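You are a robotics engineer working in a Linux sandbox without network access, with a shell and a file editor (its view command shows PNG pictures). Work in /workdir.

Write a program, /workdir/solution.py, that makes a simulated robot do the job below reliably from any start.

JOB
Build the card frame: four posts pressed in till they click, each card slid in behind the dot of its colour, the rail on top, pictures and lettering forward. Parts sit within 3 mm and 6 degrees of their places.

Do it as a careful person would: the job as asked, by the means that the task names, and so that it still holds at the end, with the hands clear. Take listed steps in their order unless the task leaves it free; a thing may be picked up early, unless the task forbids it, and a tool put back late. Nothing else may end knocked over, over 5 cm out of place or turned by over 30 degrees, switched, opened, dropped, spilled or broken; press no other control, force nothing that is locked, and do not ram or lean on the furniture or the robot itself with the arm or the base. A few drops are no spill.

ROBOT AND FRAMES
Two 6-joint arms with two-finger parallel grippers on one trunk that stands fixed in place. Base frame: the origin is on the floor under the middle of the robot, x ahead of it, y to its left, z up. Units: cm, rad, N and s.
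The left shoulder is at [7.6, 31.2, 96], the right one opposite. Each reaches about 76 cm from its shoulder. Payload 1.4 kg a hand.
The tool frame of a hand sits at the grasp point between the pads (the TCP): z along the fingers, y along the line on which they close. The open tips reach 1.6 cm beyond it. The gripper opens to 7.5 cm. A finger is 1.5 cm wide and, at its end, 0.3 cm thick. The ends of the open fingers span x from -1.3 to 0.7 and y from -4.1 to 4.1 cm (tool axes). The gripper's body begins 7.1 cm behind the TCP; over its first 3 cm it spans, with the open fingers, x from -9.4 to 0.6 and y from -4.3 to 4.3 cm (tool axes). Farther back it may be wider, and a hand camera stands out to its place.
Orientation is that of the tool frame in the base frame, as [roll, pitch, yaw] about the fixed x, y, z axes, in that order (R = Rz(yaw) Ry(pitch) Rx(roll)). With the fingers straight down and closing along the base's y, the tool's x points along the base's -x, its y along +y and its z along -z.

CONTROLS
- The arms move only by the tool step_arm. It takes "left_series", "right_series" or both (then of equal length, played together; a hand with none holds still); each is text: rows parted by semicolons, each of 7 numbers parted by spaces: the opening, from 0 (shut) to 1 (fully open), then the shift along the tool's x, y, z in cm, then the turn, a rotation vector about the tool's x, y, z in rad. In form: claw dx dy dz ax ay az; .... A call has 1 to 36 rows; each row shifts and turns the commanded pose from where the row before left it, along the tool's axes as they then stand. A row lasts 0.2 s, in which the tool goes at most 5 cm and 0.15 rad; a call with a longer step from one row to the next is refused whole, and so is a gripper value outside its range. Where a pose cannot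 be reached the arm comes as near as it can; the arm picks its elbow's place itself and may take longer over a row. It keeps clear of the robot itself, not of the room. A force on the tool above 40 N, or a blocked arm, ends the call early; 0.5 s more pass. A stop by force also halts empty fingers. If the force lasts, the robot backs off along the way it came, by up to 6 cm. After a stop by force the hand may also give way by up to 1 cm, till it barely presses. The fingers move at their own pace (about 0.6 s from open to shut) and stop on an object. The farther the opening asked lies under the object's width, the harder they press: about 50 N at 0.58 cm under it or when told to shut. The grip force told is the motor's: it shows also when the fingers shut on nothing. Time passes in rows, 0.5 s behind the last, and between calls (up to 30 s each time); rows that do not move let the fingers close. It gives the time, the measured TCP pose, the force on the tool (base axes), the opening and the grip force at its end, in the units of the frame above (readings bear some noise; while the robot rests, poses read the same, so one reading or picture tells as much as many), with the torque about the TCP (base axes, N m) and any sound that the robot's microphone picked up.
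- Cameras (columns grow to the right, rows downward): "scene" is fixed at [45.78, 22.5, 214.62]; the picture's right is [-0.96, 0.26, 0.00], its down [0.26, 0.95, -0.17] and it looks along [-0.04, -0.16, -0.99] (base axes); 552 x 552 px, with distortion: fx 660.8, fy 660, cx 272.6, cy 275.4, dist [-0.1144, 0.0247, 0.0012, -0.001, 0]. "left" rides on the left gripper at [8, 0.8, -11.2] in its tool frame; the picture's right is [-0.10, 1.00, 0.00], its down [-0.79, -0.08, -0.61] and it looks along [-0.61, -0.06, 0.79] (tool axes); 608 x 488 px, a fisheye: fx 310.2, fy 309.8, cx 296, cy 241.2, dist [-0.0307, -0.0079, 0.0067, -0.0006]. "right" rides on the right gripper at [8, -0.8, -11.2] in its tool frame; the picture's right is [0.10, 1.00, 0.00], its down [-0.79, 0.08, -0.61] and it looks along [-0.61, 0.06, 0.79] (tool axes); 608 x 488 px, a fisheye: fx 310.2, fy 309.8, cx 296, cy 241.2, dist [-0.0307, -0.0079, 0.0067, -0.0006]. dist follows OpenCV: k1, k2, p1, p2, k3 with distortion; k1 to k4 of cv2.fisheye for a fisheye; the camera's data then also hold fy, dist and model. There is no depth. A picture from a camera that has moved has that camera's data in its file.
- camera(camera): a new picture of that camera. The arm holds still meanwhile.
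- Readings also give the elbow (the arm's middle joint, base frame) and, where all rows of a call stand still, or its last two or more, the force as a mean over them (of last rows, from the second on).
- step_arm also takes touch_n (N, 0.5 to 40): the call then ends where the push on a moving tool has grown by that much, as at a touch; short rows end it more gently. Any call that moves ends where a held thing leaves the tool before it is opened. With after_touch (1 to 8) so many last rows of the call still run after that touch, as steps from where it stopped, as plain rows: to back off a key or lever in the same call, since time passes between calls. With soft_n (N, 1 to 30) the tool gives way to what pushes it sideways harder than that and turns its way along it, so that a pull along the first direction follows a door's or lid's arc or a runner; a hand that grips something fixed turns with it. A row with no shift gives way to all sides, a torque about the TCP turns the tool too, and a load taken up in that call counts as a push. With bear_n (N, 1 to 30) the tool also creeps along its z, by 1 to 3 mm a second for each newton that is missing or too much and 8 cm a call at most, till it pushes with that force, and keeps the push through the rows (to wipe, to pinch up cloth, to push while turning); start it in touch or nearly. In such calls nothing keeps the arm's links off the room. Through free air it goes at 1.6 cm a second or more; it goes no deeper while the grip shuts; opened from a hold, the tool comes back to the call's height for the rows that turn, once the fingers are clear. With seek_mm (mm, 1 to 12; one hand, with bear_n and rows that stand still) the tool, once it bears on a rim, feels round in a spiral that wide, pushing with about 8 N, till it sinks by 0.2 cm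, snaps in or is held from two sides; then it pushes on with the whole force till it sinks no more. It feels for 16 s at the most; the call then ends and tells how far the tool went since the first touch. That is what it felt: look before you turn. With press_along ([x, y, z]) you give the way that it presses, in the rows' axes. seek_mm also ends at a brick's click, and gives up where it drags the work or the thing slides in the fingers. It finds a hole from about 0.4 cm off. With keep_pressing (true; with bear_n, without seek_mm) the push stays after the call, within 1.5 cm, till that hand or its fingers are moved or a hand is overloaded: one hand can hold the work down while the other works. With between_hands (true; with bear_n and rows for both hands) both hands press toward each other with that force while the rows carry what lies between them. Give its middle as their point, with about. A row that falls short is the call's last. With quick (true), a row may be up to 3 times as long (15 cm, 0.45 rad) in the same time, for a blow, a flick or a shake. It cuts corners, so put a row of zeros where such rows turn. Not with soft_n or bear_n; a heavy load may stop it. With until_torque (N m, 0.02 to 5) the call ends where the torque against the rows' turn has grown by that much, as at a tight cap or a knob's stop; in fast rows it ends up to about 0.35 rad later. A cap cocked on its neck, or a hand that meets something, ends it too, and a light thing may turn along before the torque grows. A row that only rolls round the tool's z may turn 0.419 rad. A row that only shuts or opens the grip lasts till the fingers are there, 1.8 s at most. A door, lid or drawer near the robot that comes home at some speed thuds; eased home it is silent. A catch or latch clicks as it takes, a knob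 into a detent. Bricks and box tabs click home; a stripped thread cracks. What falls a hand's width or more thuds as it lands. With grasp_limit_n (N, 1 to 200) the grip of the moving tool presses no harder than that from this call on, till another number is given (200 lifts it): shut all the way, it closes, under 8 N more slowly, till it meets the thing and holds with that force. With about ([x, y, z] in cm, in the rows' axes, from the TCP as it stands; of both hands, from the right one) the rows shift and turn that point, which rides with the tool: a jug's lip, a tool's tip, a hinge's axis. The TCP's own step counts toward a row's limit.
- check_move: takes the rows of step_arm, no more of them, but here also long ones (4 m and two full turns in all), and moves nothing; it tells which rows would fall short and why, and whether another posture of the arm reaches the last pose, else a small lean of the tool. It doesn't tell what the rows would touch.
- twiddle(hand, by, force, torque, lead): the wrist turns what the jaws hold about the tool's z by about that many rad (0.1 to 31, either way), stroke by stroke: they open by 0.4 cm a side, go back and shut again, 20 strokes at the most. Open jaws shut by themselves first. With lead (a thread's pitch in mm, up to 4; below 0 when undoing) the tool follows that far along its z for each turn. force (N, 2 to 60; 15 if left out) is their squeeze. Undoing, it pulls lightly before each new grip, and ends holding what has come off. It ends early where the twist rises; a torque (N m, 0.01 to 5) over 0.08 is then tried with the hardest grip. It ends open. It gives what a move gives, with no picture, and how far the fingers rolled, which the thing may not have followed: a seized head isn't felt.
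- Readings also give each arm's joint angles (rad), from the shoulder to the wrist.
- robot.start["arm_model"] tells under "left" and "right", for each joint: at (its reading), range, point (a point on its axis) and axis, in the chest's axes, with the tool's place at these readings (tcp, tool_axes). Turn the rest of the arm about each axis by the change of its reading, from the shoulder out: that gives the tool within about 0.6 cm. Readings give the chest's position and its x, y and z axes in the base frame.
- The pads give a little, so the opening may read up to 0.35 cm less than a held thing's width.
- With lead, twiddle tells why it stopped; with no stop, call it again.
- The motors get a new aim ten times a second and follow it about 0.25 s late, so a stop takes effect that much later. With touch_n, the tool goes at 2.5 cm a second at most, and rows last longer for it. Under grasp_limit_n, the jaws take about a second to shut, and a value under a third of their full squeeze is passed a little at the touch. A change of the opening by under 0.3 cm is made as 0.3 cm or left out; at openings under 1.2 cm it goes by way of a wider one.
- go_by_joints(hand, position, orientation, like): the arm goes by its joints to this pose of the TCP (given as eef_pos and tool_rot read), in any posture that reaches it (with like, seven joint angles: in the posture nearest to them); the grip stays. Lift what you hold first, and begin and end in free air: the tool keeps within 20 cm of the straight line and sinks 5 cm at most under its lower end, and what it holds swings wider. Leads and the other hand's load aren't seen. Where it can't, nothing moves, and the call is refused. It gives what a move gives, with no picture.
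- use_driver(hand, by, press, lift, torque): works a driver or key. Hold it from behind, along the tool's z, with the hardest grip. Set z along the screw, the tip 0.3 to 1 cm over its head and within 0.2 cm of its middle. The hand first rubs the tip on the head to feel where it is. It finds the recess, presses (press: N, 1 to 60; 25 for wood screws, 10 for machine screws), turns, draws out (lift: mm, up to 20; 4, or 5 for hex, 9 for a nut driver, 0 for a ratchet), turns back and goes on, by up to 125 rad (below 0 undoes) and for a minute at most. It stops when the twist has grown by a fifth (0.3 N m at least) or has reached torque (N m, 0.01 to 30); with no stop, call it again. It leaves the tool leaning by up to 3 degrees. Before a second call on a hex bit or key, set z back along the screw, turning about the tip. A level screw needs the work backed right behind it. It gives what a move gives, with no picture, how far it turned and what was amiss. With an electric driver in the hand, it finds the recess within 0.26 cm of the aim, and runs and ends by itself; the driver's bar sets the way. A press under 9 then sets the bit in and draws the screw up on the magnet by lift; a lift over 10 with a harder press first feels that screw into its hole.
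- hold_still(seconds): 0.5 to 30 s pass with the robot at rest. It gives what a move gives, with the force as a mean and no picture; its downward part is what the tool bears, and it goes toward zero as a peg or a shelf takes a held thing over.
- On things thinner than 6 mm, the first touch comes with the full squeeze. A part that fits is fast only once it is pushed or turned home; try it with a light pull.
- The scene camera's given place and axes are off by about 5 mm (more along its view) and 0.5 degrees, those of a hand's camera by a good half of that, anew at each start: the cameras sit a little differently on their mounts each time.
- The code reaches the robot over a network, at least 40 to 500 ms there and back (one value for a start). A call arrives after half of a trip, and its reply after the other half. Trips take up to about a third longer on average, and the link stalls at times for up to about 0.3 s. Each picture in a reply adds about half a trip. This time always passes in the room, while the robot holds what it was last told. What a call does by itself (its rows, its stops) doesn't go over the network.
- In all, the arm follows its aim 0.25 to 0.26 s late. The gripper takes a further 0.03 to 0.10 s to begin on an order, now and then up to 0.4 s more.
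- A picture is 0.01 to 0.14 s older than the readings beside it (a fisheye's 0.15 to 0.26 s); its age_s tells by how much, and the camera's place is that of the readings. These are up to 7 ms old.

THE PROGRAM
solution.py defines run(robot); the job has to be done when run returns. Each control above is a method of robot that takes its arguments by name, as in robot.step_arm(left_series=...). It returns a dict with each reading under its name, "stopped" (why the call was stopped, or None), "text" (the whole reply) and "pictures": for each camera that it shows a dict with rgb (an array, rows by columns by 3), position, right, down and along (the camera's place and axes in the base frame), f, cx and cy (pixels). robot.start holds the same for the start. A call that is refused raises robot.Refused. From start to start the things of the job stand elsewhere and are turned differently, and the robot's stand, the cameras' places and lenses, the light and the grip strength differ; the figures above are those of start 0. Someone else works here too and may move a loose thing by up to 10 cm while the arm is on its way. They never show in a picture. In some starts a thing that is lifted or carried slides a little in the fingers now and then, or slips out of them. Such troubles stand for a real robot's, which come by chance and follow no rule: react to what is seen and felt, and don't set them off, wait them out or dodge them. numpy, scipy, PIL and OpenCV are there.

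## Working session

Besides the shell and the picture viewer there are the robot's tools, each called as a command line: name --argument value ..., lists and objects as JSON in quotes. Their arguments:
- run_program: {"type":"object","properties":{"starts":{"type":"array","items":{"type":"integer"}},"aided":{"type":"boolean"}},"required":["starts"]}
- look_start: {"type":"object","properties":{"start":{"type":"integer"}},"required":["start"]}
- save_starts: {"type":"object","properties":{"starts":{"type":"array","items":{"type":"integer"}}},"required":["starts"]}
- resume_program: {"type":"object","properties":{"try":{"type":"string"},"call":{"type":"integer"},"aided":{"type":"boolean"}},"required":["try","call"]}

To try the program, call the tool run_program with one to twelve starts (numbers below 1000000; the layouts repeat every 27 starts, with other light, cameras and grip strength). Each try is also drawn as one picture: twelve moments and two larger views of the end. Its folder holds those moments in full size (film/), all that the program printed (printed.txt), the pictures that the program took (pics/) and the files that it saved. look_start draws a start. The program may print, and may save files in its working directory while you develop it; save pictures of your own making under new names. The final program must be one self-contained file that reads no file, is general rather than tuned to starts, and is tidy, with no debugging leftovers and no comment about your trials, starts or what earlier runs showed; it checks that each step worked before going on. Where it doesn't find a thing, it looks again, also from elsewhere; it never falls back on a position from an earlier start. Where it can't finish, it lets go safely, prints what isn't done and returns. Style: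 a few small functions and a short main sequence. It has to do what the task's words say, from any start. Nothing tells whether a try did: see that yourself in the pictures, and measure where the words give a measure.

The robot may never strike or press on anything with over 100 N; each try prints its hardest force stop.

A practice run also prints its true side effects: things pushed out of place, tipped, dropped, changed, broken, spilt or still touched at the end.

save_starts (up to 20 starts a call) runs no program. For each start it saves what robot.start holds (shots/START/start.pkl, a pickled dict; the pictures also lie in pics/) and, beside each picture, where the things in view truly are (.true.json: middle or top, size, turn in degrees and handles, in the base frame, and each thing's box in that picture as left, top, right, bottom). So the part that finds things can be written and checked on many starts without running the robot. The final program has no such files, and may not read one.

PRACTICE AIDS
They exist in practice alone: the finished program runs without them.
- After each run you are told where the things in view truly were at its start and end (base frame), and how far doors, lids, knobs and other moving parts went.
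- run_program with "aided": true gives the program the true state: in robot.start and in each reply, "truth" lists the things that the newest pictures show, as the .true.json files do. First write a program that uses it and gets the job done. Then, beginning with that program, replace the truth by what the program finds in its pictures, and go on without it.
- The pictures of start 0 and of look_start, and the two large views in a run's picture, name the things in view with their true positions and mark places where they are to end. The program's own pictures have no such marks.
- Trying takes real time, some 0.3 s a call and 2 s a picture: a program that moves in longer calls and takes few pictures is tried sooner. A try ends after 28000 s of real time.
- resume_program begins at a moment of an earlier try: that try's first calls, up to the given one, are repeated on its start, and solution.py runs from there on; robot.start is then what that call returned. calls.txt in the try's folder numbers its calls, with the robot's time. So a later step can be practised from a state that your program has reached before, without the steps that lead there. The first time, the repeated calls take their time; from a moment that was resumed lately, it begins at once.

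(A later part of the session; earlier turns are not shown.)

```bash
cd /workdir && cat see.py find.py
```

```text
from mod import *

# ---------------------------------------------------------------- pictures

HUES = {DARK: (-35, 13, 0.1), WOOD: (-62, 12, 0.1), RED: (-5, 14, 0.3), GREEN: (-138, 28, 0.15),
        BLUE: (120, 28, 0.15), BRASS: (-70, 14, 0.4)}    # hue, its spread, least saturation


def camera_pose(picture):
    m = pose(picture["position"])
    m[:3, :3] = Rotation.from_matrix(np.array([picture[k] for k in ("right", "down", "along")]).T).as_matrix()
    return m


class View:
    """A picture, with the thing that stands for its camera, and with its colours divided by those of `white`."""

    def __init__(self, picture, camera, white=1):
        self.data, self.camera, self.f = picture, camera, picture["f"]
        self.rgb = np.asarray(picture["rgb"])[:, :, :3].astype(np.float32) / np.float32(white)

    def table_colour(self):
        spots = moved(inverse(self.camera.world), np.mgrid[30:56, -60:60, TABLE:TABLE + 1].reshape(3, -1).T)
        seen = self.read(spots[None, self.shows(spots)])[0] if self.shows(spots).sum() > 100 else self.rgb.reshape(-1, 3)
        seen = seen[seen.max(1) <= max(250, np.median(seen.max(1)))]
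        return np.median(seen[seen[:, 2] >= np.percentile(seen[:, 2], 60)], axis=0)

    def pixels(self, points):
        x, y, z = np.moveaxis(points, -1, 0)
        k = self.data["dist"]
        if self.data["model"] == "fisheye":
            r = np.hypot(x, y) + 1e-9
            t = np.minimum(np.arctan2(r, z), 1.3)
            s = t * np.polyval([k[3], k[2], k[1], k[0], 1], t * t) / r
            u, v = x * s, y * s
        else:
            x, y = x / z, y / z
            r2 = np.minimum(x * x + y * y, 1)
            s = np.polyval([k[4], k[1], k[0], 1], r2)
            u = x * s + 2 * k[2] * x * y + k[3] * (r2 + 2 * x * x)
            v = y * s + 2 * k[3] * x * y + k[2] * (r2 + 2 * y * y)
        return np.stack([self.f * u + self.data["cx"], self.data["fy"] * v + self.data["cy"]], -1)

    def shows(self, points):
        uv = self.pixels(points)
        inside = (uv > 5).all(-1) & (uv < np.array(self.rgb.shape[1::-1]) - 6).all(-1)
        return inside & (unit(points)[..., 2] > 0.55)

    def read(self, points):
        """The colours at a grid of points (rows x columns x 3, in the camera's frame)."""
        return cv2.remap(self.rgb, self.pixels(points).astype(np.float32), None, cv2.INTER_CUBIC,
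                         borderMode=cv2.BORDER_REPLICATE)


def likeness(colours):
    """How well each colour fits each kind of stuff, from 0 to 1; the stuff is the last axis."""
    r, g, b = np.moveaxis(np.log(np.maximum(colours, 0) + 0.03), -1, 0)
    hue, saturation = np.degrees(np.arctan2(b - g, r - g)), np.hypot(b - g, r - g)
    out = [np.exp(-0.5 * (((hue - h + 180) % 360 - 180) / spread) ** 2) * np.clip(saturation / least - 0.7, 0, 1)
           for h, spread, least in HUES.values()]
    grey = np.clip(-2 * g - 0.8, 0, 1) * np.clip(2 - 5 * saturation, 0, 1)
    return np.stack(out + [np.max(out[RED:BLUE + 1], 0), grey, np.clip(-2 * g - 1.6, 0, 1), 0 * g], -1)


def cast(solids, rays):
    """Distance to, and index of, the first of these (solid, pose) that each ray from the origin meets."""
    depth, first = np.full(len(rays), np.inf), np.full(len(rays), -1)
    for i, (solid, m) in enumerate(solids):
        normals = solid.planes[:, :3] @ m[:3, :3].T
        slope = normals @ rays.T + 1e-12
        t = (normals @ m[:3, 3] - solid.planes[:, 3])[:, None] / slope
        near = np.where(slope < 0, t, 0).max(0)
        hit = (near < np.where(slope > 0, t, np.inf).min(0)) & (near < depth)
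        depth[hit], first[hit] = near[hit], i
    return depth, first


class Outline:
    """The edges of the things as a view should show them, and where it does show edges like them."""

    def __init__(self, view, things, reach, only=None):
        eye = inverse(view.camera.world)
        rows, solids = [np.zeros((0, 13))], []
        for n, thing in enumerate(things):
            m = eye @ thing.world
            solids += [(s, m) for s in thing.solids]
            for piece in thing.solids + thing.marks if only is None or only in thing.line() else ():
                p, a, b = moved(m, piece.edges[:, 0]), *np.moveaxis(piece.edges[:, 1:] @ m[:3, :3].T, 1, 0)
                ray, along, mark = unit(p), unit(np.cross(a, b)), isinstance(piece, Mark)
                keep = dot(a, ray) < -0.3 if mark else np.minimum(dot(a, ray), dot(b, ray)) < 0
                out = unit(np.cross(along, ray))
                out *= np.sign(dot(out, b if mark else a + b))[:, None]
                keep &= abs(dot(along, ray)) < 0.97
                inset = piece.rounding * np.maximum(dot(a + b, out) - 1, 0)
                sharp = 2 * mark + (dot(a, b) < 0.5) * (not mark)
                rows.append(np.c_[p, out, piece.edges[:, 0], np.tile([n, piece.stuff], (len(p), 1)), sharp, inset][keep])
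        rows = np.vstack(rows)
        rows = rows[view.shows(rows[:, :3])]
        rows = rows[cast(solids, unit(rows[:, :3]))[0] > norm(rows[:, :3]) - 0.08]
        ray, out, far, stuff = unit(rows[:, :3]), rows[:, 3:6], norm(rows[:, :3]), rows[:, 10].astype(int)
        stuffs = np.array([s.stuff for s, _ in solids] + [ANY])
        inner = stuffs[cast(solids, unit(ray - 2 / view.f * out))[1]]
        beyond, outer = cast(solids, unit(ray + 2 / view.f * out))
        outer, mark = stuffs[outer], rows[:, 11] == 2
        keep = (beyond > far - 0.7) & (mark | (inner == stuff)) & ((outer != stuff) | (rows[:, 11] == 1))
        self.point, self.out, self.local = (rows[:, :3] - out * rows[:, 12:])[keep], out[keep], rows[keep, 6:9]
        self.thing, self.stuff, self.behind = rows[keep, 9].astype(int), stuff[keep], outer[keep]
        self.things, self.view, self.counts = things, view, np.where(self.stuff == self.behind, 0.1, 1)
        self.offset, self.weight = self.search(reach) if keep.any() else np.zeros((2, 0, 3))

    def search(self, reach):
        """For each edge point the three likeliest edges across it: their offsets (pixels) and weights."""
        s = np.arange(-reach - 2.5, reach + 2.6, 0.5)
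        ray, n = unit(self.point), np.arange(len(self.point))[:, None]
        across = ray[:, None] + s[:, None] * self.out[:, None] / self.view.f
        colours = sum(self.view.read(across + k * np.cross(ray, self.out)[:, None] / self.view.f) for k in (-1, 0, 1)) / 3
        slope = norm(colours[:, 4:] - colours[:, :-4])[:, 2:-2]
        before, at, after = slope[:, :-2], slope[:, 1:-1], slope[:, 2:]
        inside, outside = colours[:, 1:-9], colours[:, 9:-1]
        contrast = np.clip(at / (norm(inside) + norm(outside) + 0.2) * 16 - 0.2, 0, 1)
        weight = contrast * ((at > before) & (at >= after))
        best = np.argsort(-weight, axis=1)[:, :min(8, reach)]
        before, at, after, weight = before[n, best], at[n, best], after[n, best], weight[n, best]
        own, other = likeness(inside[n, best]), likeness(outside[n, best])
        stuff, behind, k = self.stuff[:, None], self.behind[:, None], np.arange(best.shape[1])
        fits = np.where(behind == ANY, 1 - 0.9 * other[n, k, stuff], 0.2 + 0.8 * np.sqrt(other[n, k, behind]))
        weight = weight * (0.03 + np.sqrt(own[n, k, stuff])) * np.where(behind == stuff, 0.4, 1) * fits
        offset = s[5:-5][best] + 0.25 * (after - before) / np.maximum(2 * at - before - after, 1e-9)
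        best = np.argsort(-weight, axis=1)[:, :3]
        return offset[n, best], weight[n, best]

    def slopes(self, node):
        """How many pixels each edge point moves across its edge as the node shifts or turns."""
        m = inverse(self.view.camera.world) @ node.world
        out = self.out * (self.view.f / norm(self.point))[:, None]
        share = np.array([node in t.line() for t in self.things], float)[self.thing] - (node in self.view.camera.line())
        return share[:, None] * np.c_[out @ m[:3, :3], np.radians(np.cross(self.point - m[:3, 3], out) @ m[:3, :3])]

    def found(self):
        """For each edge point, from 0 to 1, whether the picture shows its edge right there."""
        return (np.minimum(2.5 * self.weight, 1) * np.exp(-self.offset ** 2 / 3)).max(1, initial=0)

    def agreement(self, *things):
        """Which share of these things' edges the picture bears out, silhouettes counting most, and of how many."""
        counts = self.counts * np.isin(self.thing, [self.things.index(t) for t in things])
        share = counts * norm(self.point) ** -1.5
        return self.found() @ share / (share.sum() + 1e-9), counts.sum()


def solve(slopes, offset, weight, prior, start, blurs):
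    """Move from start to the parameters (in units of their slack) that best lay the edges on the picture's."""
    x = start
    for blur in blurs:
        pull = weight * np.exp(-0.5 * ((offset - (slopes @ x)[:, None]) / blur) ** 2)
        total = pull.sum(1) + 0.15
        pull = pull / total[:, None] / (4 * blur ** 2)
        x = np.linalg.solve(slopes.T @ (slopes * pull.sum(1)[:, None]) + np.eye(len(x)),
                            slopes.T @ (pull * offset).sum(1) - prior)
    return np.log(total).sum() / 4 - 0.5 * ((x + prior) ** 2).sum(), x


def fit(views, things, free, reaches, starts=1, only=None):
    """Adjust the poses of the free things, each within its slack, till the model's edges lie on the pictures'."""
    first, slack = [t.local for t in free], np.concatenate([t.slack for t in free])
    chance = np.random.default_rng(0)
    for reach in reaches:
        lines = [Outline(view, things, reach, only) for view in views]
        slopes = np.vstack([np.hstack([o.slopes(t) for t in free]) for o in lines]) * slack
        offset, weight = np.vstack([o.offset for o in lines]), np.vstack([o.weight for o in lines])
        prior = np.concatenate([vector(inverse(m) @ t.local) for m, t in zip(first, free)])
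        prior = np.divide(prior, slack, out=0 * prior, where=slack > 0)
        finest = max(reach / 10, 0.6)
        tries = [(0 * prior, np.geomspace(blur, finest, 10)) for blur in (reach / 2, finest)]
        tries += [(chance.normal(size=len(prior)), np.geomspace(reach / 4, finest, 8)) for _ in range(starts - 1)]
        x = max((solve(slopes, offset, weight, prior, *t) for t in tries), key=lambda result: result[0])[1]
        for thing, step in zip(free, (x * slack).reshape(-1, 6)):
            thing.local = thing.local @ pose(step[:3], step[3:])
        starts = 1
from see import *

# ---------------------------------------------------------------- finding things

CELL = 0.25
GRID = np.moveaxis(np.mgrid[18:76:CELL, -72:72:CELL], 0, -1)


def family(thing, things):
    return [t for t in things if thing in t.line()]


def from_above(view, height):
    """The view's colours on a level plane over the table, as a map; black where it does not show."""
    points = moved(inverse(view.camera.world), np.dstack([GRID, np.full(GRID.shape[:2], TABLE + height)]))
    return view.read(points) * view.shows(points)[..., None]


def blobs(view, half, height, stuff):
    """Where rectangles of this stuff and half size lie at that height: the four likeliest poses on the table."""
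    colours = from_above(view, height)
    share = likeness(colours)[..., stuff] * np.clip(4 - 4 * colours[..., 1] / (0.7 if stuff == DARK else 1.3), 0, 1)
    span = int((norm(half) + 1) / CELL)
    cells, scores = np.moveaxis(np.mgrid[-span:span + 1, -span:span + 1], 0, -1) * CELL, []
    for yaw in range(0, 180, 4):
        outside = (abs(cells @ pose(turn=(0, 0, yaw))[:2, :2]) - half).max(-1)
        inner, ring = outside < 0, (outside > 0.25) & (outside < 1.25)
        scores.append(cv2.filter2D(np.sqrt(share), -1, inner / inner.sum() - ring / ring.sum()))
    score, yaws, found = np.max(scores, 0), 4 * np.argmax(scores, 0), []
    for _ in range(4):
        best = np.unravel_index(score.argmax(), score.shape)
        found.append(pose((*GRID[best], TABLE), (0, 0, yaws[best])))
        score[norm(GRID - GRID[best]) < 4] = -1
    return found


def agreement(view, things, thing):
    """How well the view bears out a thing and what it carries, from 0 to 1; less where little of them shows."""
    share, count = Outline(view, things, 3, thing).agreement(*family(thing, things))
    return share * min(count / 50, 1)


def support(lines, thing, slack):
    """How well outlines bear out a thing's place, by the edges that would tell a move like the slack; 1 if none."""
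    telling = np.concatenate([np.minimum(norm(o.slopes(thing) * slack), 30) * o.counts for o in lines])
    return (np.concatenate([o.found() for o in lines]) @ telling + 30) / (telling.sum() + 30)


def one_off(views, things, thing):
    """Holes repeat along the base and the rail: the shift by one hole that suits the views much better, if any."""
    here, steps, scores = thing.local, (0, -PITCH, PITCH) if thing.half[0] > PITCH else (0,), []
    for step in steps:
        thing.local = here @ pose((step, 0, 0))
        lines = [Outline(view, things, 3, thing) for view in views]
        scores.append(sum((o.found() - 0.45) @ o.counts for o in lines) - 35 * bool(step))
    thing.local = here
    if np.argmax(scores): log("STRAY alias", thing.name, np.array(scores))  # DEV
    return steps[np.argmax(scores)]


def guesses(view, thing):
    """Where the view suggests that a thing lies on the table, in any way that it can."""
    for lie in thing.lies:
        lie = lowered(thing, lie @ pose(-thing.middle))
        top, half = moved(lie, thing.solids[0].corners)[:, 2].max() - TABLE, abs(lie[:2, :3]) @ thing.half
        for spot in blobs(view, half, top, thing.solids[0].stuff):
            yield from (raised(spot @ turn @ lie, -TABLE) for turn in (np.eye(4), HALF_TURN))


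def find(view, thing, things):
    """Search the view for a thing, in its seats and on the table; if it is there, put its model there."""
    results, heading = [(0.68, thing.parent, thing.local)], thing.world[:3, 0]
    others = [t for t in things if thing not in t.line()]
    for parent, local in thing.seats + [(None, m) for m in guesses(view, thing)]:
        thing.parent, thing.local = parent, local
        thing.slack = (0.1, 0.1, 0.6, 2, 2, 1) if parent else on_table(thing, 0.5, 2)
        fit([view], things, [thing], (6, 3), starts=4, only=thing)
        if parent or all(t.distance(moved(thing.world, thing.middle)) > 0 for t in others):
            score = agreement(view, things, thing) + 0.02 * thing.world[:3, 0] @ heading
            results.append((score + 0.15 * bool(parent), parent, thing.local))
    log("find", thing.name, np.array([r[0] for r in results]))  # DEV
    best = int(np.argmax([result[0] for result in results]))
    _, thing.parent, thing.local = results[best]
    thing.slack = SEATED if thing.parent else on_table(thing)
    return best > 0


def hold(views, things, load):
    """How well the views bear out a load's pose, by those of its edges that would tell a slide."""
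    lines = [Outline(view, things, 3, load) for view in views]
    telling = np.concatenate([np.minimum(norm(o.slopes(load) * in_grip(load, 1, 8)), 8) * o.counts for o in lines])
    return np.concatenate([o.found() for o in lines]) @ telling / (telling.sum() + 20)


def search_grip(views, things, load):
    """Try whether the load has slid in the fingers: straight down, and if that does not fit, turned as well."""
    held, down = load.local, unit(-load.parent.world[2, :3] * (1, 0, 1))
    results = [(hold(views, things, load) + 0.08, held)]
    for turn in (0, -12, 12, -26, 26):
        for drop in (0, 0.9, 1.8, 2.7, 3.6):
            load.local, load.slack = pose(drop * down, (0, turn, 0)) @ held, in_grip(load, 0.7, 6)
            fit(views, things, [load], (14, 6, 3), starts=3, only=load)
            results.append((hold(views, things, load), load.local))
        score, load.local = max(results, key=lambda result: result[0])
        if score > 0.6:
            break
    load.slack = in_grip(load, 0.3, 3)
    log("hold %.2f %.2f %d" % (results[0][0] - 0.08, score, len(results)), *(["SLID", vector(load.local @ inverse(held))] if load.local is not held else []))  # DEV
    return load.local is not held


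def colours(view, things, thing, xs, ys, zs):
    """The colours at those points of a grid on the thing which the view shows unhidden."""
    eye = inverse(view.camera.world)
    points = moved(eye @ thing.world, product(xs, ys, zs))
    depth = cast([(s, eye @ t.world) for t in things for s in t.solids], unit(points))[0]
    return list(view.read(points[None])[0][view.shows(points) & (depth > norm(points) - 0.1)])


def bare_table(view):
    """A map of where the view shows nothing but table."""
    top = from_above(view, 0)
    bare = (top.max(-1) < 1.25 * top.min(-1)) & (top[..., 1] > 0.5)
    return cv2.blur(bare.astype(np.float32), (13, 13)) > 0.9
```

```bash
cd /workdir && cat kin.py arm.py plan.py
```

```text
from geo import *

# ---------------------------------------------------------------- kinematics

LINKS = [((0, 0, 0), 2), ((2, 0, 0), 1), ((0, 0, 26.4), 1), ((24.5, 0, 6), 1), ((0, 0, -7.4), 0), ((0, 0, 0), 2)]
FLANGE = pose((-4.4, 0, -16.63), (0, 180, 0))
LOWEST, HIGHEST = np.array([-100, -88, -66, -178, -88, -118]), np.array([100, 118, 85, -2, 88, 118])
STIFFNESS = np.array([140, 140, 140, 17.5, 17.5, 17.5])     # N cm per degree
FRICTION = np.array([0.22, 0.8, 0.5, 0.35, 0.3, 0.25])      # degrees by which a joint trails its order


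def forward(shoulder, q):
    """The tool's pose and the Jacobian for one or many sets of six joint angles."""
    m, points, axes = pose(shoulder), [], []
    for (offset, axis), angle in zip(LINKS, np.moveaxis(q, -1, 0)):
        m = m @ pose(offset, np.multiply.outer(angle, np.eye(3)[axis]))
        points.append(m[..., :3, 3])
        axes.append(m[..., :3, axis])
    m = m @ FLANGE
    return m, np.moveaxis(np.concatenate([np.radians(np.cross(axes, m[..., :3, 3] - points)), axes], -1), 0, -1)


def joints(shoulder, m):
    """Joint angles for one or many tool poses, and the room left to the arm's limits (about degrees)."""
    x, y, z, at = np.moveaxis(m[..., :3, :], -1, 0)
    wrist = at - 4.4 * x - 16.63 * z - shoulder
    radial = unit(wrist * (1, 1, 0))
    across = np.cross((0, 0, 1), radial)
    pitch = np.arctan2(-dot(z, radial), -z[..., 2])
    r, h = dot(wrist, radial) - 2 + 7.4 * np.sin(pitch), wrist[..., 2] + 7.4 * np.cos(pitch)
    span, upper, lower = np.hypot(r, h), 26.4, np.hypot(24.5, 6)
    q2 = np.arctan2(r, h) - np.arccos(np.clip((upper ** 2 + span ** 2 - lower ** 2) / (2 * upper * span), -1, 1))
    q3 = np.arccos(np.clip((span ** 2 - upper ** 2 - lower ** 2) / (2 * upper * lower), -1, 1)) - np.arctan2(24.5, 6)
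    q = np.degrees(np.stack([np.arctan2(wrist[..., 1], wrist[..., 0]), q2, q3, pitch - q2 - q3,
                             np.arcsin(np.clip(dot(z, across), -1, 1)),
                             np.arctan2(-dot(x, across), dot(y, across))], -1))
    room = np.minimum(np.delete(q - LOWEST, 2, -1).min(-1), (HIGHEST - q).min(-1))
    return q, np.minimum(room, 4 * (upper + lower - span))


def tool(at, yaw=0, tilt=0):
    """Fingers down, turned by yaw, then tilted; a positive tilt lowers the camera's side."""
    return pose(at, (0, 0, yaw)) @ pose(turn=(0, 180 - tilt, 0))
from kin import *
from see import *

# ---------------------------------------------------------------- arms


class Setback(Exception):
    """A step did not go as planned."""


def covariance(a, b):
    """How alike the readings' errors are in two sets of sightings (their ages, joint angles and Jacobians)."""
    apart = ((a[1][:, None] - b[1]) ** 2).sum(-1)[:, None, :, None]
    near, recent = np.exp(-apart / 5000), np.exp(-abs(a[0][:, None] - b[0])[:, None, :, None] / 2 - apart / 500)
    in_joints = np.einsum("aik,bjk->aibj", a[2], b[2]) * (2 + 0.3 * near + 0.04 * recent)
    in_room = np.diag([0.5, 0.5, 0.1, 0.1, 0.1, 0.2])[:, None] * (1 + 0.1 * near + 0.02 * recent)
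    return (in_joints + in_room).reshape(6 * len(a[0]), -1)


class Arm:
    """One arm. Its `hand` is where the tool truly is: the readings, corrected by what its camera has shown."""

    def __init__(self, robot, side):
        self.robot, self.side, self.outward = robot, side, 1 if side == "left" else -1
        self.shoulder = np.add(robot.start["chest position"], (6, 30 * self.outward, 0))
        self.hand, self.load, self.clicked, self.sightings = make_hand(), None, False, []
        self.fingers = [make_finger(self.hand, side) for side in (-1, 1)]
        self.note(robot.start)
        self.order, self.opening, self.sag, self.bias = self.q.copy(), self.width, np.zeros(6), np.zeros(6)
        picture = robot.start["pictures"][side]
        self.camera = Thing("camera", self.hand, inverse(self.hand.world) @ camera_pose(picture), (0.3,) * 6)
        self.white = View(picture, self.camera).table_colour()
        fit([View(picture, self.camera, self.white)], [self.hand] + self.fingers, [self.camera], (12, 4, 3))

    def note(self, reply):
        m = pose(reply[self.side + "_eef_pos"])
        m[:3, :3] = Rotation.from_euler("xyz", reply[self.side + "_tool_rot"]).as_matrix()
        self.q, self.width = joints(self.shoulder, m)[0], reply[self.side + "_grip_width"]
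        self.clicked |= "snap" in reply["text"]
        self.force = np.array(reply[self.side + "_ft_force"])  # DEV
        extra = [l for l in reply["text"].splitlines() if not l.startswith(("time_s", "left_", "right_", "chest", "left joints", "right joints"))]  # DEV
        self.time = reply["time_s"]  # DEV
        if extra and self.sightings: log("TEXT", extra)  # DEV
        self.hand.world = twisted(m, self.error(self.q))
        for finger, side in zip(self.fingers, (-1, 1)):
            finger.local = pose((0, side * self.width / 2, 0))

    def view(self):
        return View(self.robot.camera(camera=self.side)["pictures"][self.side], self.camera, self.white)

    def error(self, q):
        """How far the tool truly lies from where it is read, regressed on the sightings."""
        if not self.sightings:
            return np.zeros(6)
        return covariance((np.zeros(1), q[None], forward(self.shoulder, q[None])[1]), self.known) @ self.weights

    def learn(self):
        """Take the hand's present pose, as fitted to a picture, for a sighting."""
        self.sightings = [(self.q, twist(forward(self.shoulder, self.q)[0], self.hand.world))] + self.sightings[:50]
        qs, errors = map(np.array, zip(*self.sightings))
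        self.known, self.bias = (np.arange(len(qs)), qs, forward(self.shoulder, qs)[1]), errors.mean(0)
        self.weights = np.linalg.solve(covariance(self.known, self.known) + 1e-5 * np.eye(errors.size), errors.ravel())

    def room(self, poses):
        """How far the arm stays from its limits (about degrees) with the tool truly at these poses."""
        return joints(self.shoulder, twisted(poses, -self.bias))[1]

    def aim(self, goal):
        """The joint readings at which the tool will truly be at the goal."""
        q = joints(self.shoulder, goal)[0]
        for _ in range(3):
            q = joints(self.shoulder, twisted(goal, -self.error(q)))[0]
        return q

    def drive(self, orders, speed=4.0, **options):
        """Run through these joint orders, at most `speed` cm a row."""
        path = [self.order]
        for order in np.clip(orders, LOWEST, HIGHEST):
            steps = forward(self.shoulder, np.linspace(path[-1], order, 4))[1] @ (order - path[-1])
            size = (norm(steps.reshape(-1, 2, 3)) / (speed, min(7, 3 * speed))).max()
            path += list(np.linspace(path[-1], order, int(size) + 2)[1:])
        poses = forward(self.shoulder, np.array(path))[0]
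        steps = [vector(m) for m in inverse(poses[:-1]) @ poses[1:]]
        rows = [" ".join(f"{v:.5f}" for v in (min(self.opening / 7.5, 1), *s[:3], *np.radians(s[3:]))) for s in steps]
        for i in range(0, len(rows), 36):
            reply = self.robot.step_arm(**{self.side + "_series": ";".join(rows[i:i + 36])}, **options)
            self.note(reply)
            if reply["stopped"] or "out of reach" in reply["text"]:
                self.order = self.q.copy()
                raise Setback(f"the {self.side} arm was stopped ({reply['stopped'] or 'out of reach'})")
        self.order = path[-1]
        if self.slipped():
            raise Setback(f"the {self.load.name} has slipped out of the fingers")

    def slipped(self):
        return self.load is not None and self.width < abs(self.load.local[1, :3]) @ self.load.half

    def follow(self, qs, speed, **options):
        """Lead the joints through these readings, ordering them ahead by their sag and friction."""
        lag, orders = self.order - self.q - self.sag, []
        for a, b in zip([self.q] + qs, qs):
            lag = np.clip(lag + 4 * (b - a), -FRICTION, FRICTION)
            orders.append(b + self.sag + lag)
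        self.drive(orders, speed, **options)

    def move(self, goal, speed=2.0, **options):
        """Go to the goal in a straight line."""
        start, way = self.hand.world, twist(self.hand.world, goal)
        count = int(norm(way[:3]) / 1.5 + norm(way[3:]) / 10) + 1
        self.follow([self.aim(twisted(start, way * s)) for s in np.linspace(0, 1, count + 1)[1:]], speed, **options)

    def hover(self, goal, gain):
        """Back off and come down to the goal, so that each joint trails its order alike every time; learn the rest."""
        q = self.aim(goal)
        down = self.aim(raised(goal, -1)) - q
        lag = np.where(abs(down) > 0.1, np.sign(down), 1) * FRICTION
        order, back = q + self.sag + lag, 3.3 * lag + 0.5 * down
        self.drive([order - s * back for s in (1, 1, 0.75, 0.5, 0.25, 0.1, 0)])
        self.sag += gain * np.clip(q - self.q, -1.5, 1.5)

    def align(self, goal, within):
        """Hover till the hand is right over the goal."""
        for _ in range(5):
            log("miss", twist(goal, self.hand.world))  # DEV
            if norm(twist(goal, self.hand.world)[:3] * (1, 1, 0.5)) < within:
                return
            self.hover(goal, 0.9)
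        raise Setback(f"the {self.side} hand does not get to its goal")

    def sink(self, depth):
        """Go on down from a hover."""
        self.drive([self.order + self.aim(raised(self.hand.world, -depth)) - self.q], 0.3)

    def grip(self, width):
        self.opening = width
        self.drive([self.order] * 2)

    def press(self, q, force, point):
        """Order the joints beyond q, so that `point` (in the tool's frame) pushes down with this force."""
        m, jacobian = forward(self.shoulder, q)
        push = np.array([0, 0, -force])
        wrench = np.r_[np.degrees(push), np.cross(m[:3, :3] @ point, push)]
        self.drive([q + self.sag + jacobian.T @ wrench / STIFFNESS], 1.0)
from arm import *
from find import *

# ---------------------------------------------------------------- planning

TRUNK = make_trunk()
FINGER = np.array([(x, y, z) for xs, y, z in (((0.65, -0.35), 0.3, 1.6), ((0.65, -1.6), 0.5, 0.2),
                                              ((0.65, -1.1, -2.9), 0.75, -1.2), ((0.65, -2.5, -5.6), 1.7, -3.5),
                                              ((0.65, -3, -6, -9.4), 2.5, -5.2)) for x in xs])
BODY = np.vstack([product(np.linspace(-9.4, 1, 6), np.linspace(-4.6, 4.6, 6), [-7]),
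                  product(np.linspace(-9.4, 1, 5), np.linspace(-5.5, 5.5, 5), (-14, -9)),
                  product(np.linspace(4, 9.5, 4), np.linspace(-2.3, 2.3, 4), (-12.5, -9.5)),
                  product((-8, -1), (-3.5, 3.5), (-22, -18))])
PLAY = 2.3          # by how much the fingers open wider than a part
STAY = np.eye(4)[None]
FEASIBLE = 120      # a way that costs more than this is beyond the arm, or too close to something

# Grips: the tool's poses in a part's frame, their prices, and how far over them the fingers are clear of it; the
# part's width, the heights over its seat at which it has rims to pass, and the forces that push it home.
Grips = collections.namedtuple("Grips", "poses price above width rims forces clicks")
Way = collections.namedtuple("Way", "price arm part goal grasp above grips")


def make_grips(width, top, yaws, spots, rims=(0,), forces=(), clicks=False):
    """Each spot has an offset and a height on the part, a price, and the tilts that the tool may have there."""
    rows = [(yaw, x, z, price, tilt) for yaw in yaws for x, z, price, tilts in spots for tilt in tilts]
    poses = np.array([pose(turn=(0, 0, yaw)) @ tool((-x, 0, z), 0, tilt) for yaw, x, z, _, tilt in rows])
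    prices = np.array([price + min((tilt - 15) ** 2 / 40, abs(tilt - 15) / 2) for *_, price, tilt in rows])
    return Grips(poses, prices, top + 2.3 - poses[:, 2, 3], width, rims, forces, clicks)


POST_GRIPS = make_grips(1.7, POST_HEIGHT, (0, 90, 180, 270), [(0.2, 8, 0, range(-20, 66, 5)), (1, 8, 20, (50, 60)),
                                                              (-1, 8, 20, (-50, -60))], [TENON], (12, 18, 24, 30, 35), True)
HANDLE_GRIPS = make_grips(1.7, POST_HEIGHT, (0, 90, 180, 270), [(0.2, 4.5, 0, range(20, 61, 10)), (0.2, 8, 15, range(-10, 61, 10))])
CARD_GRIPS = make_grips(0.7, CARD_HEIGHT, (0, 180), [(0.3, 8.2, 0, range(-30, 26, 5)), (0.1, 9.2, 8, range(-45, 31, 5))],
                        [POST_HEIGHT + PIN, POST_HEIGHT], (3, 7))
RAIL_GRIPS = make_grips(2.4, 1.7, (0, 180), [(x, 2.0, x * x / 2, range(-15, 41, 5)) for x in range(-8, 9, 2)], [PIN], (5, 12, 20))


def clearance(poses, points, things):
    """For each pose, how far these points of it stay from the table, the trunk and the things."""
    at = moved(poses, points)
    return np.min([at[..., 2] - TABLE] + [t.distance(at) for t in things + TRUNK], 0).min(-1)


def fingers(shut, opened):
    """Points on the fingers: on their inner faces when shut, and on their outer faces when opened."""
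    one = np.vstack([FINGER * (1, 0, 1) + (0, shut / 2, 0), FINGER + (0, opened / 2, 0)])
    return np.vstack([one, one * (1, -1, 1)])


def outline_of(arm):
    """Points on the hand and its load, in the tool's frame."""
    load = [moved(arm.load.local, arm.load.skin())] if arm.load else []
    return np.vstack([BODY, fingers(*sorted((arm.opening, arm.width)))] + load)


def route(arm, goal, things, edge):
    """Joint angles that lead the hand and its load to the goal: over the things, and a load not past the edge."""
    points, things = outline_of(arm), [t for t in things if t is not arm.load]
    ends, best = np.array([arm.hand.world, goal]), (np.inf, None)
    inward = unit((arm.shoulder - ends[:, :3, 3]) * (1, 1, 0))
    for up, pull in itertools.product((0, 4, 8, 12, 16, 20), (0, 5, 10, 16)):
        rise = np.maximum(ends[:, 2, 3].min() + up - ends[:, 2, 3], 0)[:, None] * (0, 0, 1)
        for early in (0.0, 0.5, 1.0) if pull and up else (1.0,):
            first, second = pose(early * rise) @ ends, pose(rise + pull * inward) @ ends
            poses = np.array([ends[0], first[0], second[0], second[1], first[1], ends[1]])
            price = up + pull + 20 * max(4 - arm.room(poses[1:-1]).min(), 0)
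            price += 3 * max(edge - poses[1:-1, 0, 3].min(), 0) if arm.load else 0
            if price < best[0]:
                qs = joints(arm.shoulder, poses)[0]
                path = np.vstack([np.linspace(a, b, int(abs(b - a).max() / 2.5) + 2) for a, b in zip(qs, qs[1:])])
                path = forward(arm.shoulder, path)[0]
                gaps = clearance(path, points, things)
                wanted = (gaps[[0, -1]] + 0.25 * norm(path[:, None, :3, 3] - ends[:, :3, 3])).min(1) - 0.1
                price += 60 * max((np.minimum(wanted, 2) - gaps).max(), 0)
                best = min(best, (price, poses), key=lambda b: b[0])
    return [arm.aim(b) for a, b in zip(best[1], best[1][1:]) if not np.allclose(a, b)] or [arm.aim(goal)]


def vantage(arm, worker, things):
    """A pose from which this arm, keeping to its own side, sees the other's load and what lies under it."""
    load, side = moved(worker.load.world, worker.load.skin()[::3]), arm.outward
    targets = np.vstack([load, load * (1, 1, 0) + (0, 0, TABLE + 4)])
    spots = product(range(-24, 1, 6), range(14, 43, 4), (90, 96, 102), (0, 20, 40, 60), (20, 40))
    poses = np.array([tool((*(load.mean(0)[:2] + (x, side * y)), z), -side * yaw, tilt) for x, y, z, yaw, tilt in spots])
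    points = np.vstack([BODY, fingers(0, 7.5)])
    apart = (side * moved(poses, points)[..., 1]).min(1) - (side * moved(worker.hand.world, BODY)[:, 1]).max()
    poses = poses[(arm.room(poses) > 10) & (apart > 5) & (clearance(poses, points, things) > 3)]
    seen = moved(inverse(poses @ arm.camera.local), targets)
    own = [(s, inverse(arm.camera.world) @ t.world) for t in [arm.hand] + arm.fingers for s in t.solids]
    free = cast(own, unit(seen).reshape(-1, 3))[1].reshape(seen.shape[:2]) < 0
    worth = free * (unit(seen)[..., 2] > 0.7) * (abs(unit(seen)[..., 1]) < 0.6) / norm(seen)
    return poses[(worth[:, :len(load)].sum(1) * worth.sum(1)).argmax()] if len(poses) else None


def strain(arm, stands, grips, lift, things):
    """What it costs the arm to hold a part at each of its stands, and lifted over them, by each grasp.

    Room for the hand is judged at the first stand, unless `things` is None."""
    poses = stands[:, None] @ grips.poses
    room = np.minimum(arm.room(poses), arm.room(raised(poses, lift)))
    price = 15 * np.maximum(7 - room, 0) + 0.3 * np.maximum(20 - room, 0)
    if things is None:
        return price
    pads = clearance(poses[0], fingers(grips.width, grips.width + PLAY), things)
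    return price + 100 * np.maximum(0.9 - np.minimum(clearance(poses[0], BODY, things), pads + 0.7), 0)


def prices(bench, grips, parts, goals, before=STAY, after=STAY, roughly=False):
    """What it costs to bring a part to a goal, by shift, arm, part, goal and grasp.

    `before` holds shifts that the parts may get first, `after` such shifts of the goals."""
    def without(*gone):
        return None if roughly else [t for t in bench.things if t not in gone]

    lift = np.maximum(grips.above, grips.rims[0] + 1)
    picks = [[strain(a, before @ p.world, grips, lift if p.parent is bench.base else grips.above, without(p))
              for p in parts] for a in bench.arms]
    places = [[strain(a, after @ goal, grips, lift, without(*parts)) for goal in goals] for a in bench.arms]
    return np.moveaxis(np.array(picks)[:, :, None] + np.array(places)[:, None] + grips.price, 3, 0)


def cheapest(bench, grips, parts, goals):
    """The best way for one of the parts to one of the goals; after setbacks, more and more likely another."""
    table = prices(bench, grips, parts, goals)[0]
    whim = np.random.default_rng(bench.setbacks).uniform(0, 8 * min(bench.setbacks, 4), table.shape)
    a, p, g, n = np.unravel_index((table + whim).argmin(), table.shape)
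    return Way(table[a, p, g, n], bench.arms[a], parts[p], goals[g], grips.poses[n], grips.above[n], grips)


def onward(bench, way, goals):
    """The best way to one of the goals for a part that is in the hand already."""
    held = way.grips._replace(poses=inverse(way.part.local)[None])
    others = [t for t in bench.things if t is not way.part]
    table = [strain(way.arm, goal[None], held, held.rims[0] + 1, others) for goal in goals]
    return way._replace(price=np.min(table), goal=goals[np.argmin(table)])


def least(table):
    """For each shift the price of its best way, levelling off where that is out of the question anyway."""
    return 300 * np.log1p(table.reshape(len(table), -1).min(1) / 300)


def sliding(thing, steps):
    """The shifts that these steps on the table make: x, y and a turn about the thing's middle."""
    middle = moved(thing.world, thing.middle)
    return pose(middle + steps * (1, 1, 0), steps * (0, 0, 1)) @ pose(-middle)


def footprint(thing):
    points = moved(thing.world, thing.skin())
    return points[points[:, 2] < points[:, 2].min() + 0.3] * (1, 1, 0) + (0, 0, TABLE + 0.1)


def gaps(thing, moves, others):
    """How far the thing stays from the others after each of these moves."""
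    points = moved(moves, footprint(thing))
    return np.min([t.distance(points) for t in others] + [np.full(points.shape[:2], 9)], 0).min(1)


def passable(thing, steps, others, nearest):
    """Which of the steps slide the thing past the others, no nearer the robot than told and not further back."""
    xs = moved(sliding(thing, steps), footprint(thing))[..., 0]
    along = [gaps(thing, sliding(thing, s * steps), others) for s in (0.25, 0.5, 0.75, 1)]
    free = np.all([gap >= min(gap[0] + s, 1.5) for gap, s in zip(along, (0, 0.3, 0.6, 1))], 0)
    return free & (xs.min(1) >= nearest) & (xs.max(1) <= xs[0].max() + 0.5) | ~steps.any(1)
```

```bash
cd /workdir && sed -n 1,330p job.py
```

```text
from plan import *

# ---------------------------------------------------------------- the bench

LOOKOUTS = np.array([tool((25, 18, 97), -15, 25), tool((25, -18, 97), 15, 25),
                     tool((28, 48, 98), 0, 25), tool((28, -48, 98), 0, 25)])


class Bench:
    """The two arms, and what is known of the things on the table."""

    def __init__(self, robot):
        self.robot, self.arms = robot, [Arm(robot, side) for side in ("left", "right")]
        above = robot.start["pictures"]["scene"]
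        self.camera = Thing("camera", None, camera_pose(above), (0.5, 0.5, 0.8, 0.5, 0.5, 0.5))
        self.white = View(above, self.camera).table_colour()
        self.lay_out()

    def lay_out(self):
        self.base, self.rail = make_base(), make_rail()
        self.post_holder = make_holder("post holder", (5, 7.5, 0.8), POST_SEATS, (1.35, 1.55, 2.2))
        self.card_holder = make_holder("card holder", (5.8, 7.8, 1), CARD_SEATS, (4.3, 1, 2.6))
        self.posts = [make_post(self.post_holder, seat) for seat in POST_SEATS]
        self.cards = [make_card(self.card_holder, seat) for seat in CARD_SEATS]
        self.things = [self.base, self.rail, self.post_holder, self.card_holder] + self.posts + self.cards
        self.stages, self.newly_found, self.rail_aside = [], set(), False
        self.way = self.watcher = self.holder_home = None
        self.edge, self.setbacks = 0, 0

    def loose(self):
        return [t for t in self.things if t.parent is None]

    def placed(self):
        return [task.part for stage in self.stages for task in stage if task.part]

    def open_stages(self):
        return [tasks for stage in self.stages if (tasks := [task for task in stage if not task.part])]

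    def other(self, arm):
        return self.arms[arm is self.arms[0]]

    def go(self, arm, goal):
        arm.follow(route(arm, goal, self.things, self.edge), 3.5 if arm.load else 4.5)

    def park(self, *arms):
        self.watcher = None
        for arm in arms:
            rest = tool((24, 47 * arm.outward, 102), 0, 10)
            if norm(twist(arm.hand.world, rest)[:3]) > 4:
                self.go(arm, rest)

    def travel(self, arm, goal):
        self.park(self.other(arm))
        self.go(arm, goal)

    def watch(self, arm):
        """Have the other hand look on from the side while this one works with its load."""
        spot = vantage(self.other(arm), arm, self.things)
        if spot is not None:
            self.go(self.other(arm), spot)
            self.watcher = self.other(arm)

    def look(self, arm, *wanted):
        """Fit the hands, the load, the loose things and the wanted ones to new pictures, which must bear them out."""
        eyes = [arm] + [self.watcher] * bool(self.watcher)
        views, hands = [eye.view() for eye in eyes], [eye.hand for eye in eyes]
        scene = self.things + hands + [finger for eye in eyes for finger in eye.fingers]
        free = [t for t in scene if t in (*hands, arm.load, *self.loose(), *wanted)]
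        before = [h.world for h in hands]  # DEV
        for eye, view in zip(eyes, views):
            fit([view], scene, [eye.hand], (16, 8) if eye.sightings else (40, 16, 8), starts=4)
        if arm.load:
            arm.load.slack = in_grip(arm.load, *((0.3, 3) if self.watcher else (0.1, 1)))
        fit(views, scene, free, (8, 4, 3) if self.watcher else (4, 3))
        if arm.load and hold(views, scene, arm.load) < (0.8 if self.watcher else 0.5):
            arm.load.local = arm.load.local @ pose((one_off(views, scene, arm.load), 0, 0))
            if search_grip(views, scene, arm.load):
                fit(views, scene, free, (4, 3))
        lines = [Outline(view, scene, 3) for view in views]
        for eye, o, b in zip(eyes, lines, before): shot(eye, o, self, b, wanted, arm.load)  # DEV
        for thing in wanted:
            self.confirm(thing, lines)
        for eye, outline in zip(eyes, lines):
            if outline.agreement(*[t for t in self.things if t is not eye.load])[0] > 0.5:
                eye.learn()
        return views[0]

    def confirm(self, thing, lines):
        """The outlines must bear out the thing and what carries it; less so once a survey has borne them out."""
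        enough, carrier = 0.42 * 0.7 ** self.setbacks, thing.line()[-1]
        for t, slack, share in ((carrier, (1, 0, 0), 1), (carrier, (0, 1, 1), 1), (thing, (1, 1, 1), 0.7)):
            if support(lines, t, (*slack, 0, 0, 0)) < share * enough:
                raise lost(t)
        if self.setbacks < 2 and one_off([o.view for o in lines], lines[0].things, thing):
            raise lost(thing)

    def lookout(self, spot, *wanted):
        arm = self.arms[int(spot[1, 3] < 0)]
        self.travel(arm, spot)
        return self.look(arm, *wanted)

    def survey(self):
        """Make sure of every loose thing: from above, and then from the hands for as long as one is missing."""
        self.park(*self.arms)
        view = View(self.robot.camera(camera="scene")["pictures"]["scene"], self.camera, self.white)
        fit([view], self.things, [self.camera], (10, 4, 3), starts=4)
        missing = [t for t in self.loose() if agreement(view, self.things, t) < 0.75]
        self.newly_found.update(missing)
        for spot in (*LOOKOUTS, None):
            missing = [t for t in missing if not find(view, t, self.things)]
            shot(None, Outline(view, self.things, 3), self, None, (), None)  # DEV
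            if not missing:
                return
            if spot is not None:
                view = self.lookout(spot)
        raise Setback("cannot find the " + " or the ".join(t.name for t in missing))


def lose(thing):
    """Take a thing's model off the table, so that it is looked for again: where it was, and elsewhere."""
    if thing.parent is None or thing.parent.name != "hand":
        thing.seats = [(thing.parent, thing.local)]
    thing.parent, thing.local = None, NOWHERE @ thing.world


def lost(thing):
    lose(thing)
    return Setback(f"the {thing.name} is not where it was")


# ---------------------------------------------------------------- what goes where

SPREAD = np.linspace(-1, 1, 7)


class Task:
    """One of these parts has to go to one of these seats (poses in the base's frame); `part` is the one that has."""

    def __init__(self, name, parts, seats, grips):
        self.name, self.parts, self.seats, self.grips, self.part = name, parts, np.array(seats), grips, None


def brightness(samples):
    return np.mean(samples, 0)[1] if len(samples) > 3 else np.nan


def list_tasks(bench):
    """Tell the colours of dots and cards and which way the cards face, and list the tasks, stage by stage."""
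    samples = collections.defaultdict(list)
    for spot in LOOKOUTS[:2]:
        view = bench.lookout(spot)
        for n, card in enumerate(bench.cards):
            dot_grid = BAYS[n] + 0.4 * SPREAD, -2.2 + 0.4 * SPREAD, [DECK]
            samples["dot", n] += colours(view, bench.things, bench.base, *dot_grid)
            samples["rim", n] += colours(view, bench.things, card, 3.2 * SPREAD, 0.1 * SPREAD, [CARD_HEIGHT])
            for side in (-1, 1):
                samples[side, n] += colours(view, bench.things, card, 2.6 * SPREAD, [0.35 * side], 6 + 3.4 * SPREAD)
    log({k: (len(v), np.mean(v, 0).round(2) if v else 0) for k, v in samples.items()})  # DEV
    if min(len(samples[kind, n]) for kind in ("dot", "rim") for n in range(3)) < 10:
        raise Setback("cannot make out the colours")
    for n, card in enumerate(bench.cards):
        side = max((-1, 1), key=lambda s: len(samples[s, n]))
        if (brightness(samples[side, n]) > 0.3) != (side < 0):
            card.local = card.local @ HALF_TURN
    dots, rims = ([unit(likeness(np.array(samples[kind, n]))[:, RED:BLUE + 1].mean(0)) for n in range(3)]
                  for kind in ("dot", "rim"))
    order = max(itertools.permutations(range(3)), key=lambda p: sum(a @ rims[n] for a, n in zip(dots, p)))
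    plan_stages(bench, [bench.cards[n] for n in order], [("red", "green", "blue")[d.argmax()] for d in dots])


def plan_stages(bench, cards, names):
    bench.stages = [
        [Task("a post", bench.posts, pose((x, 0, DECK)) @ [np.eye(4), HALF_TURN], POST_GRIPS) for x in SOCKETS],
        [Task(f"the {name} card", [card], [pose((x, 0, DECK))], CARD_GRIPS) for name, card, x in zip(names, cards, BAYS)],
        [Task("the rail", [bench.rail], [pose((0, 0, DECK + POST_HEIGHT))], RAIL_GRIPS)]]
    bench.edge = min(footprint(t)[:, 0].min() for t in bench.loose())
    bench.holder_home = bench.card_holder.world


def read_rail(bench, half_turn):
    """See on which side of the rail its lettered plate is; if not on the model's, give that this half turn."""
    rail, heights = bench.rail, 0.85 + 0.3 * SPREAD
    for spot in LOOKOUTS[np.argsort(abs(LOOKOUTS[:, 1, 3] - rail.world[1, 3]))]:
        view = bench.lookout(spot)
        for side in (-1, 1):
            plate = colours(view, bench.things, rail, 4 * SPREAD, [1.2 * side], heights)
            wood = colours(view, bench.things, rail, (-12, -10, -8, 8, 10, 12), [1.2 * side], heights)
            log("plate", side, len(plate), len(wood), brightness(plate), brightness(wood))  # DEV
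            if len(plate) > 25 and len(wood) > 15:
                if (brightness(plate) > 1.3 * brightness(wood)) != (side < 0):
                    rail.local = rail.local @ pose(rail.middle, half_turn) @ pose(-rail.middle)
                return
    raise Setback("cannot see the lettering of the rail")


def take_stock(bench):
    """Find all things, read what has to be read on them, and open the tasks again whose parts have left their seats."""
    bench.survey()
    if bench.rail in bench.newly_found and bench.rail.parent is None:
        read_rail(bench, (180, 0, 0) if bench.stages else (0, 0, 180))
    bench.newly_found.clear()
    if not bench.stages:
        list_tasks(bench)
    for task in itertools.chain(*bench.stages):
        if task.part and task.part.parent is not bench.base:
            task.part = None


def spare_parts(bench, task):
    return [p for p in task.parts if p not in bench.placed()]


def best_way(bench, task):
    """The way for the part in hand, else for one that has slipped into the task's seat, else the easiest."""
    parts, goals = spare_parts(bench, task), bench.base.world @ task.seats
    if bench.way:
        return onward(bench, bench.way, goals)
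    slipped_in = [([part], goal[None]) for part in parts for goal in goals if alike(part.world, goal)]
    return cheapest(bench, task.grips, *(slipped_in + [(parts, goals)])[0])


def toil(bench, thing, moves):
    """What the open tasks would cost, the later stages counting less, if the thing got each of these moves."""
    total = 0
    for n, stage in enumerate(bench.open_stages()):
        for task in stage:
            parts = spare_parts(bench, task)
            before, after = (moves if t is thing else STAY for t in (parts[0].parent, bench.base))
            for seats in [task.seats] + [np.vstack([t.seats for t in stage])] * (thing is parts[0].parent):
                total += least(prices(bench, task.grips, parts, bench.base.world @ seats, before, after)) * (0.4 if n else 1)
    return total


# ---------------------------------------------------------------- handling


def take_hold(bench, way):
    """Close the fingers on a part where it stands."""
    arm, part = way.arm, way.part
    if way.price > FEASIBLE:
        raise Setback(f"the {part.name} or its place is out of reach")
    arm.opening = way.grips.width + PLAY
    bench.travel(arm, raised(part.world @ way.grasp, way.above + 1))
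    bench.look(arm, part)
    arm.align(raised(part.world @ way.grasp, way.above + 0.5), 0.6)
    arm.move(raised(part.world @ way.grasp, 0.7), 1.5, touch_n=15)
    bench.look(arm, part)
    arm.hover(raised(part.world @ way.grasp, 0.4), 0.9)
    arm.hover(part.world @ way.grasp, 0.9)
    arm.align(part.world @ way.grasp, 0.3 + 0.1 * bench.setbacks)
    arm.grip(0)
    log("width", arm.width)  # DEV
    if abs(arm.width + 0.1 - 2 * abs(way.grasp[:3, 1]) @ part.half) > 0.3:
        raise lost(part)


def pick(bench, way):
    """Take a part, and draw it out of its seat unless that is its goal."""
    arm, part = way.arm, way.part
    there, depth = alike(part.world, way.goal), way.grips.rims[0] if part.parent is bench.base else 0
    take_hold(bench, way)
    bench.look(arm)
    off = vector(inverse(part.world @ way.grasp) @ arm.hand.world)
    log("grasp off", off)  # DEV
    part.seats = [(part.parent, part.local)]
    bench.way, arm.load, arm.clicked, part.parent = way, part, False, arm.hand
    part.local = inverse(way.grasp @ pose(off[:3] * (1, 0, 1), off[3:] * (0, 1, 0)))
    if not there:
        arm.move(raised(arm.hand.world, max(depth + 1, 3)), 1)


def let_go(bench, way):
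    bench.way = way.arm.load = None
    way.arm.grip(way.grips.width + PLAY)
    way.arm.move(raised(way.arm.hand.world, way.above))


def settle(bench, arm, thing):
    """See where a thing that was just let go has come to stand."""
    thing.slack = on_table(thing, 0.8, 3)
    bench.look(arm, thing)
    thing.slack = on_table(thing)


def put_down(bench, goal):
    """Set the load on the table. If the goal has it on an edge, it topples and has to be found again."""
    way = bench.way
    arm, part = way.arm, way.part
    bench.travel(arm, raised(goal, 2.5) @ inverse(part.local))
    bench.look(arm)
    arm.hover(raised(goal, 1.2) @ inverse(part.local), 1)
    arm.hover(raised(goal, 0.6) @ inverse(part.local), 0.7)
    if abs(goal[2, :3]).max() < 0.95:
        arm.sink(0.4)
        lose(part)
        bench.way = arm.load = None
        arm.grip(arm.width + 1.2)
        arm.move(arm.hand.world @ pose((0, 0, -4)), 0.7)
        raise Setback(f"the {part.name} had to be rolled over")
    arm.sink(1.4)
    log("down", vector(part.world), arm.force)  # DEV
    part.parent, part.local = None, resting(part, part.world)
    let_go(bench, way)
    settle(bench, arm, part)


def thread(bench, arm, carrier, seat, rims):
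    """Bring the load over its seat and lower it, again and again if it meets a rim, till it has entered."""
    part = arm.load

    def goal(x, y, height):
        return carrier.world @ pose((x, y, height)) @ seat @ inverse(part.local)

    def feet():
        """Where the ends of the part's foot are, from where they belong."""
        ends = np.array([(part.low[0] + 0.85, 0, part.low[2]), (part.high[0] - 0.85, 0, part.low[2])])
        return moved(inverse(carrier.world) @ part.world, ends) - moved(seat, ends)

    def entered():
        return feet()[:, 2].max() < rims[-1] - 0.25 and norm(feet()[:, :2]).max() < 0.3

    if entered():
        return
    bench.travel(arm, goal(0, 0, rims[0] + 2))
    bench.watch(arm)
    bench.look(arm, carrier)
    log("in hand", vector(inverse(part.local)))  # DEV
    arm.hover(goal(0, 0, rims[0] + 0.9), 1)
    for attempt in range(16):
        aside = 0.05 * np.sqrt(max(attempt - 2, 0)) * np.array([np.cos(2.4 * attempt), np.sin(2.4 * attempt)])
```

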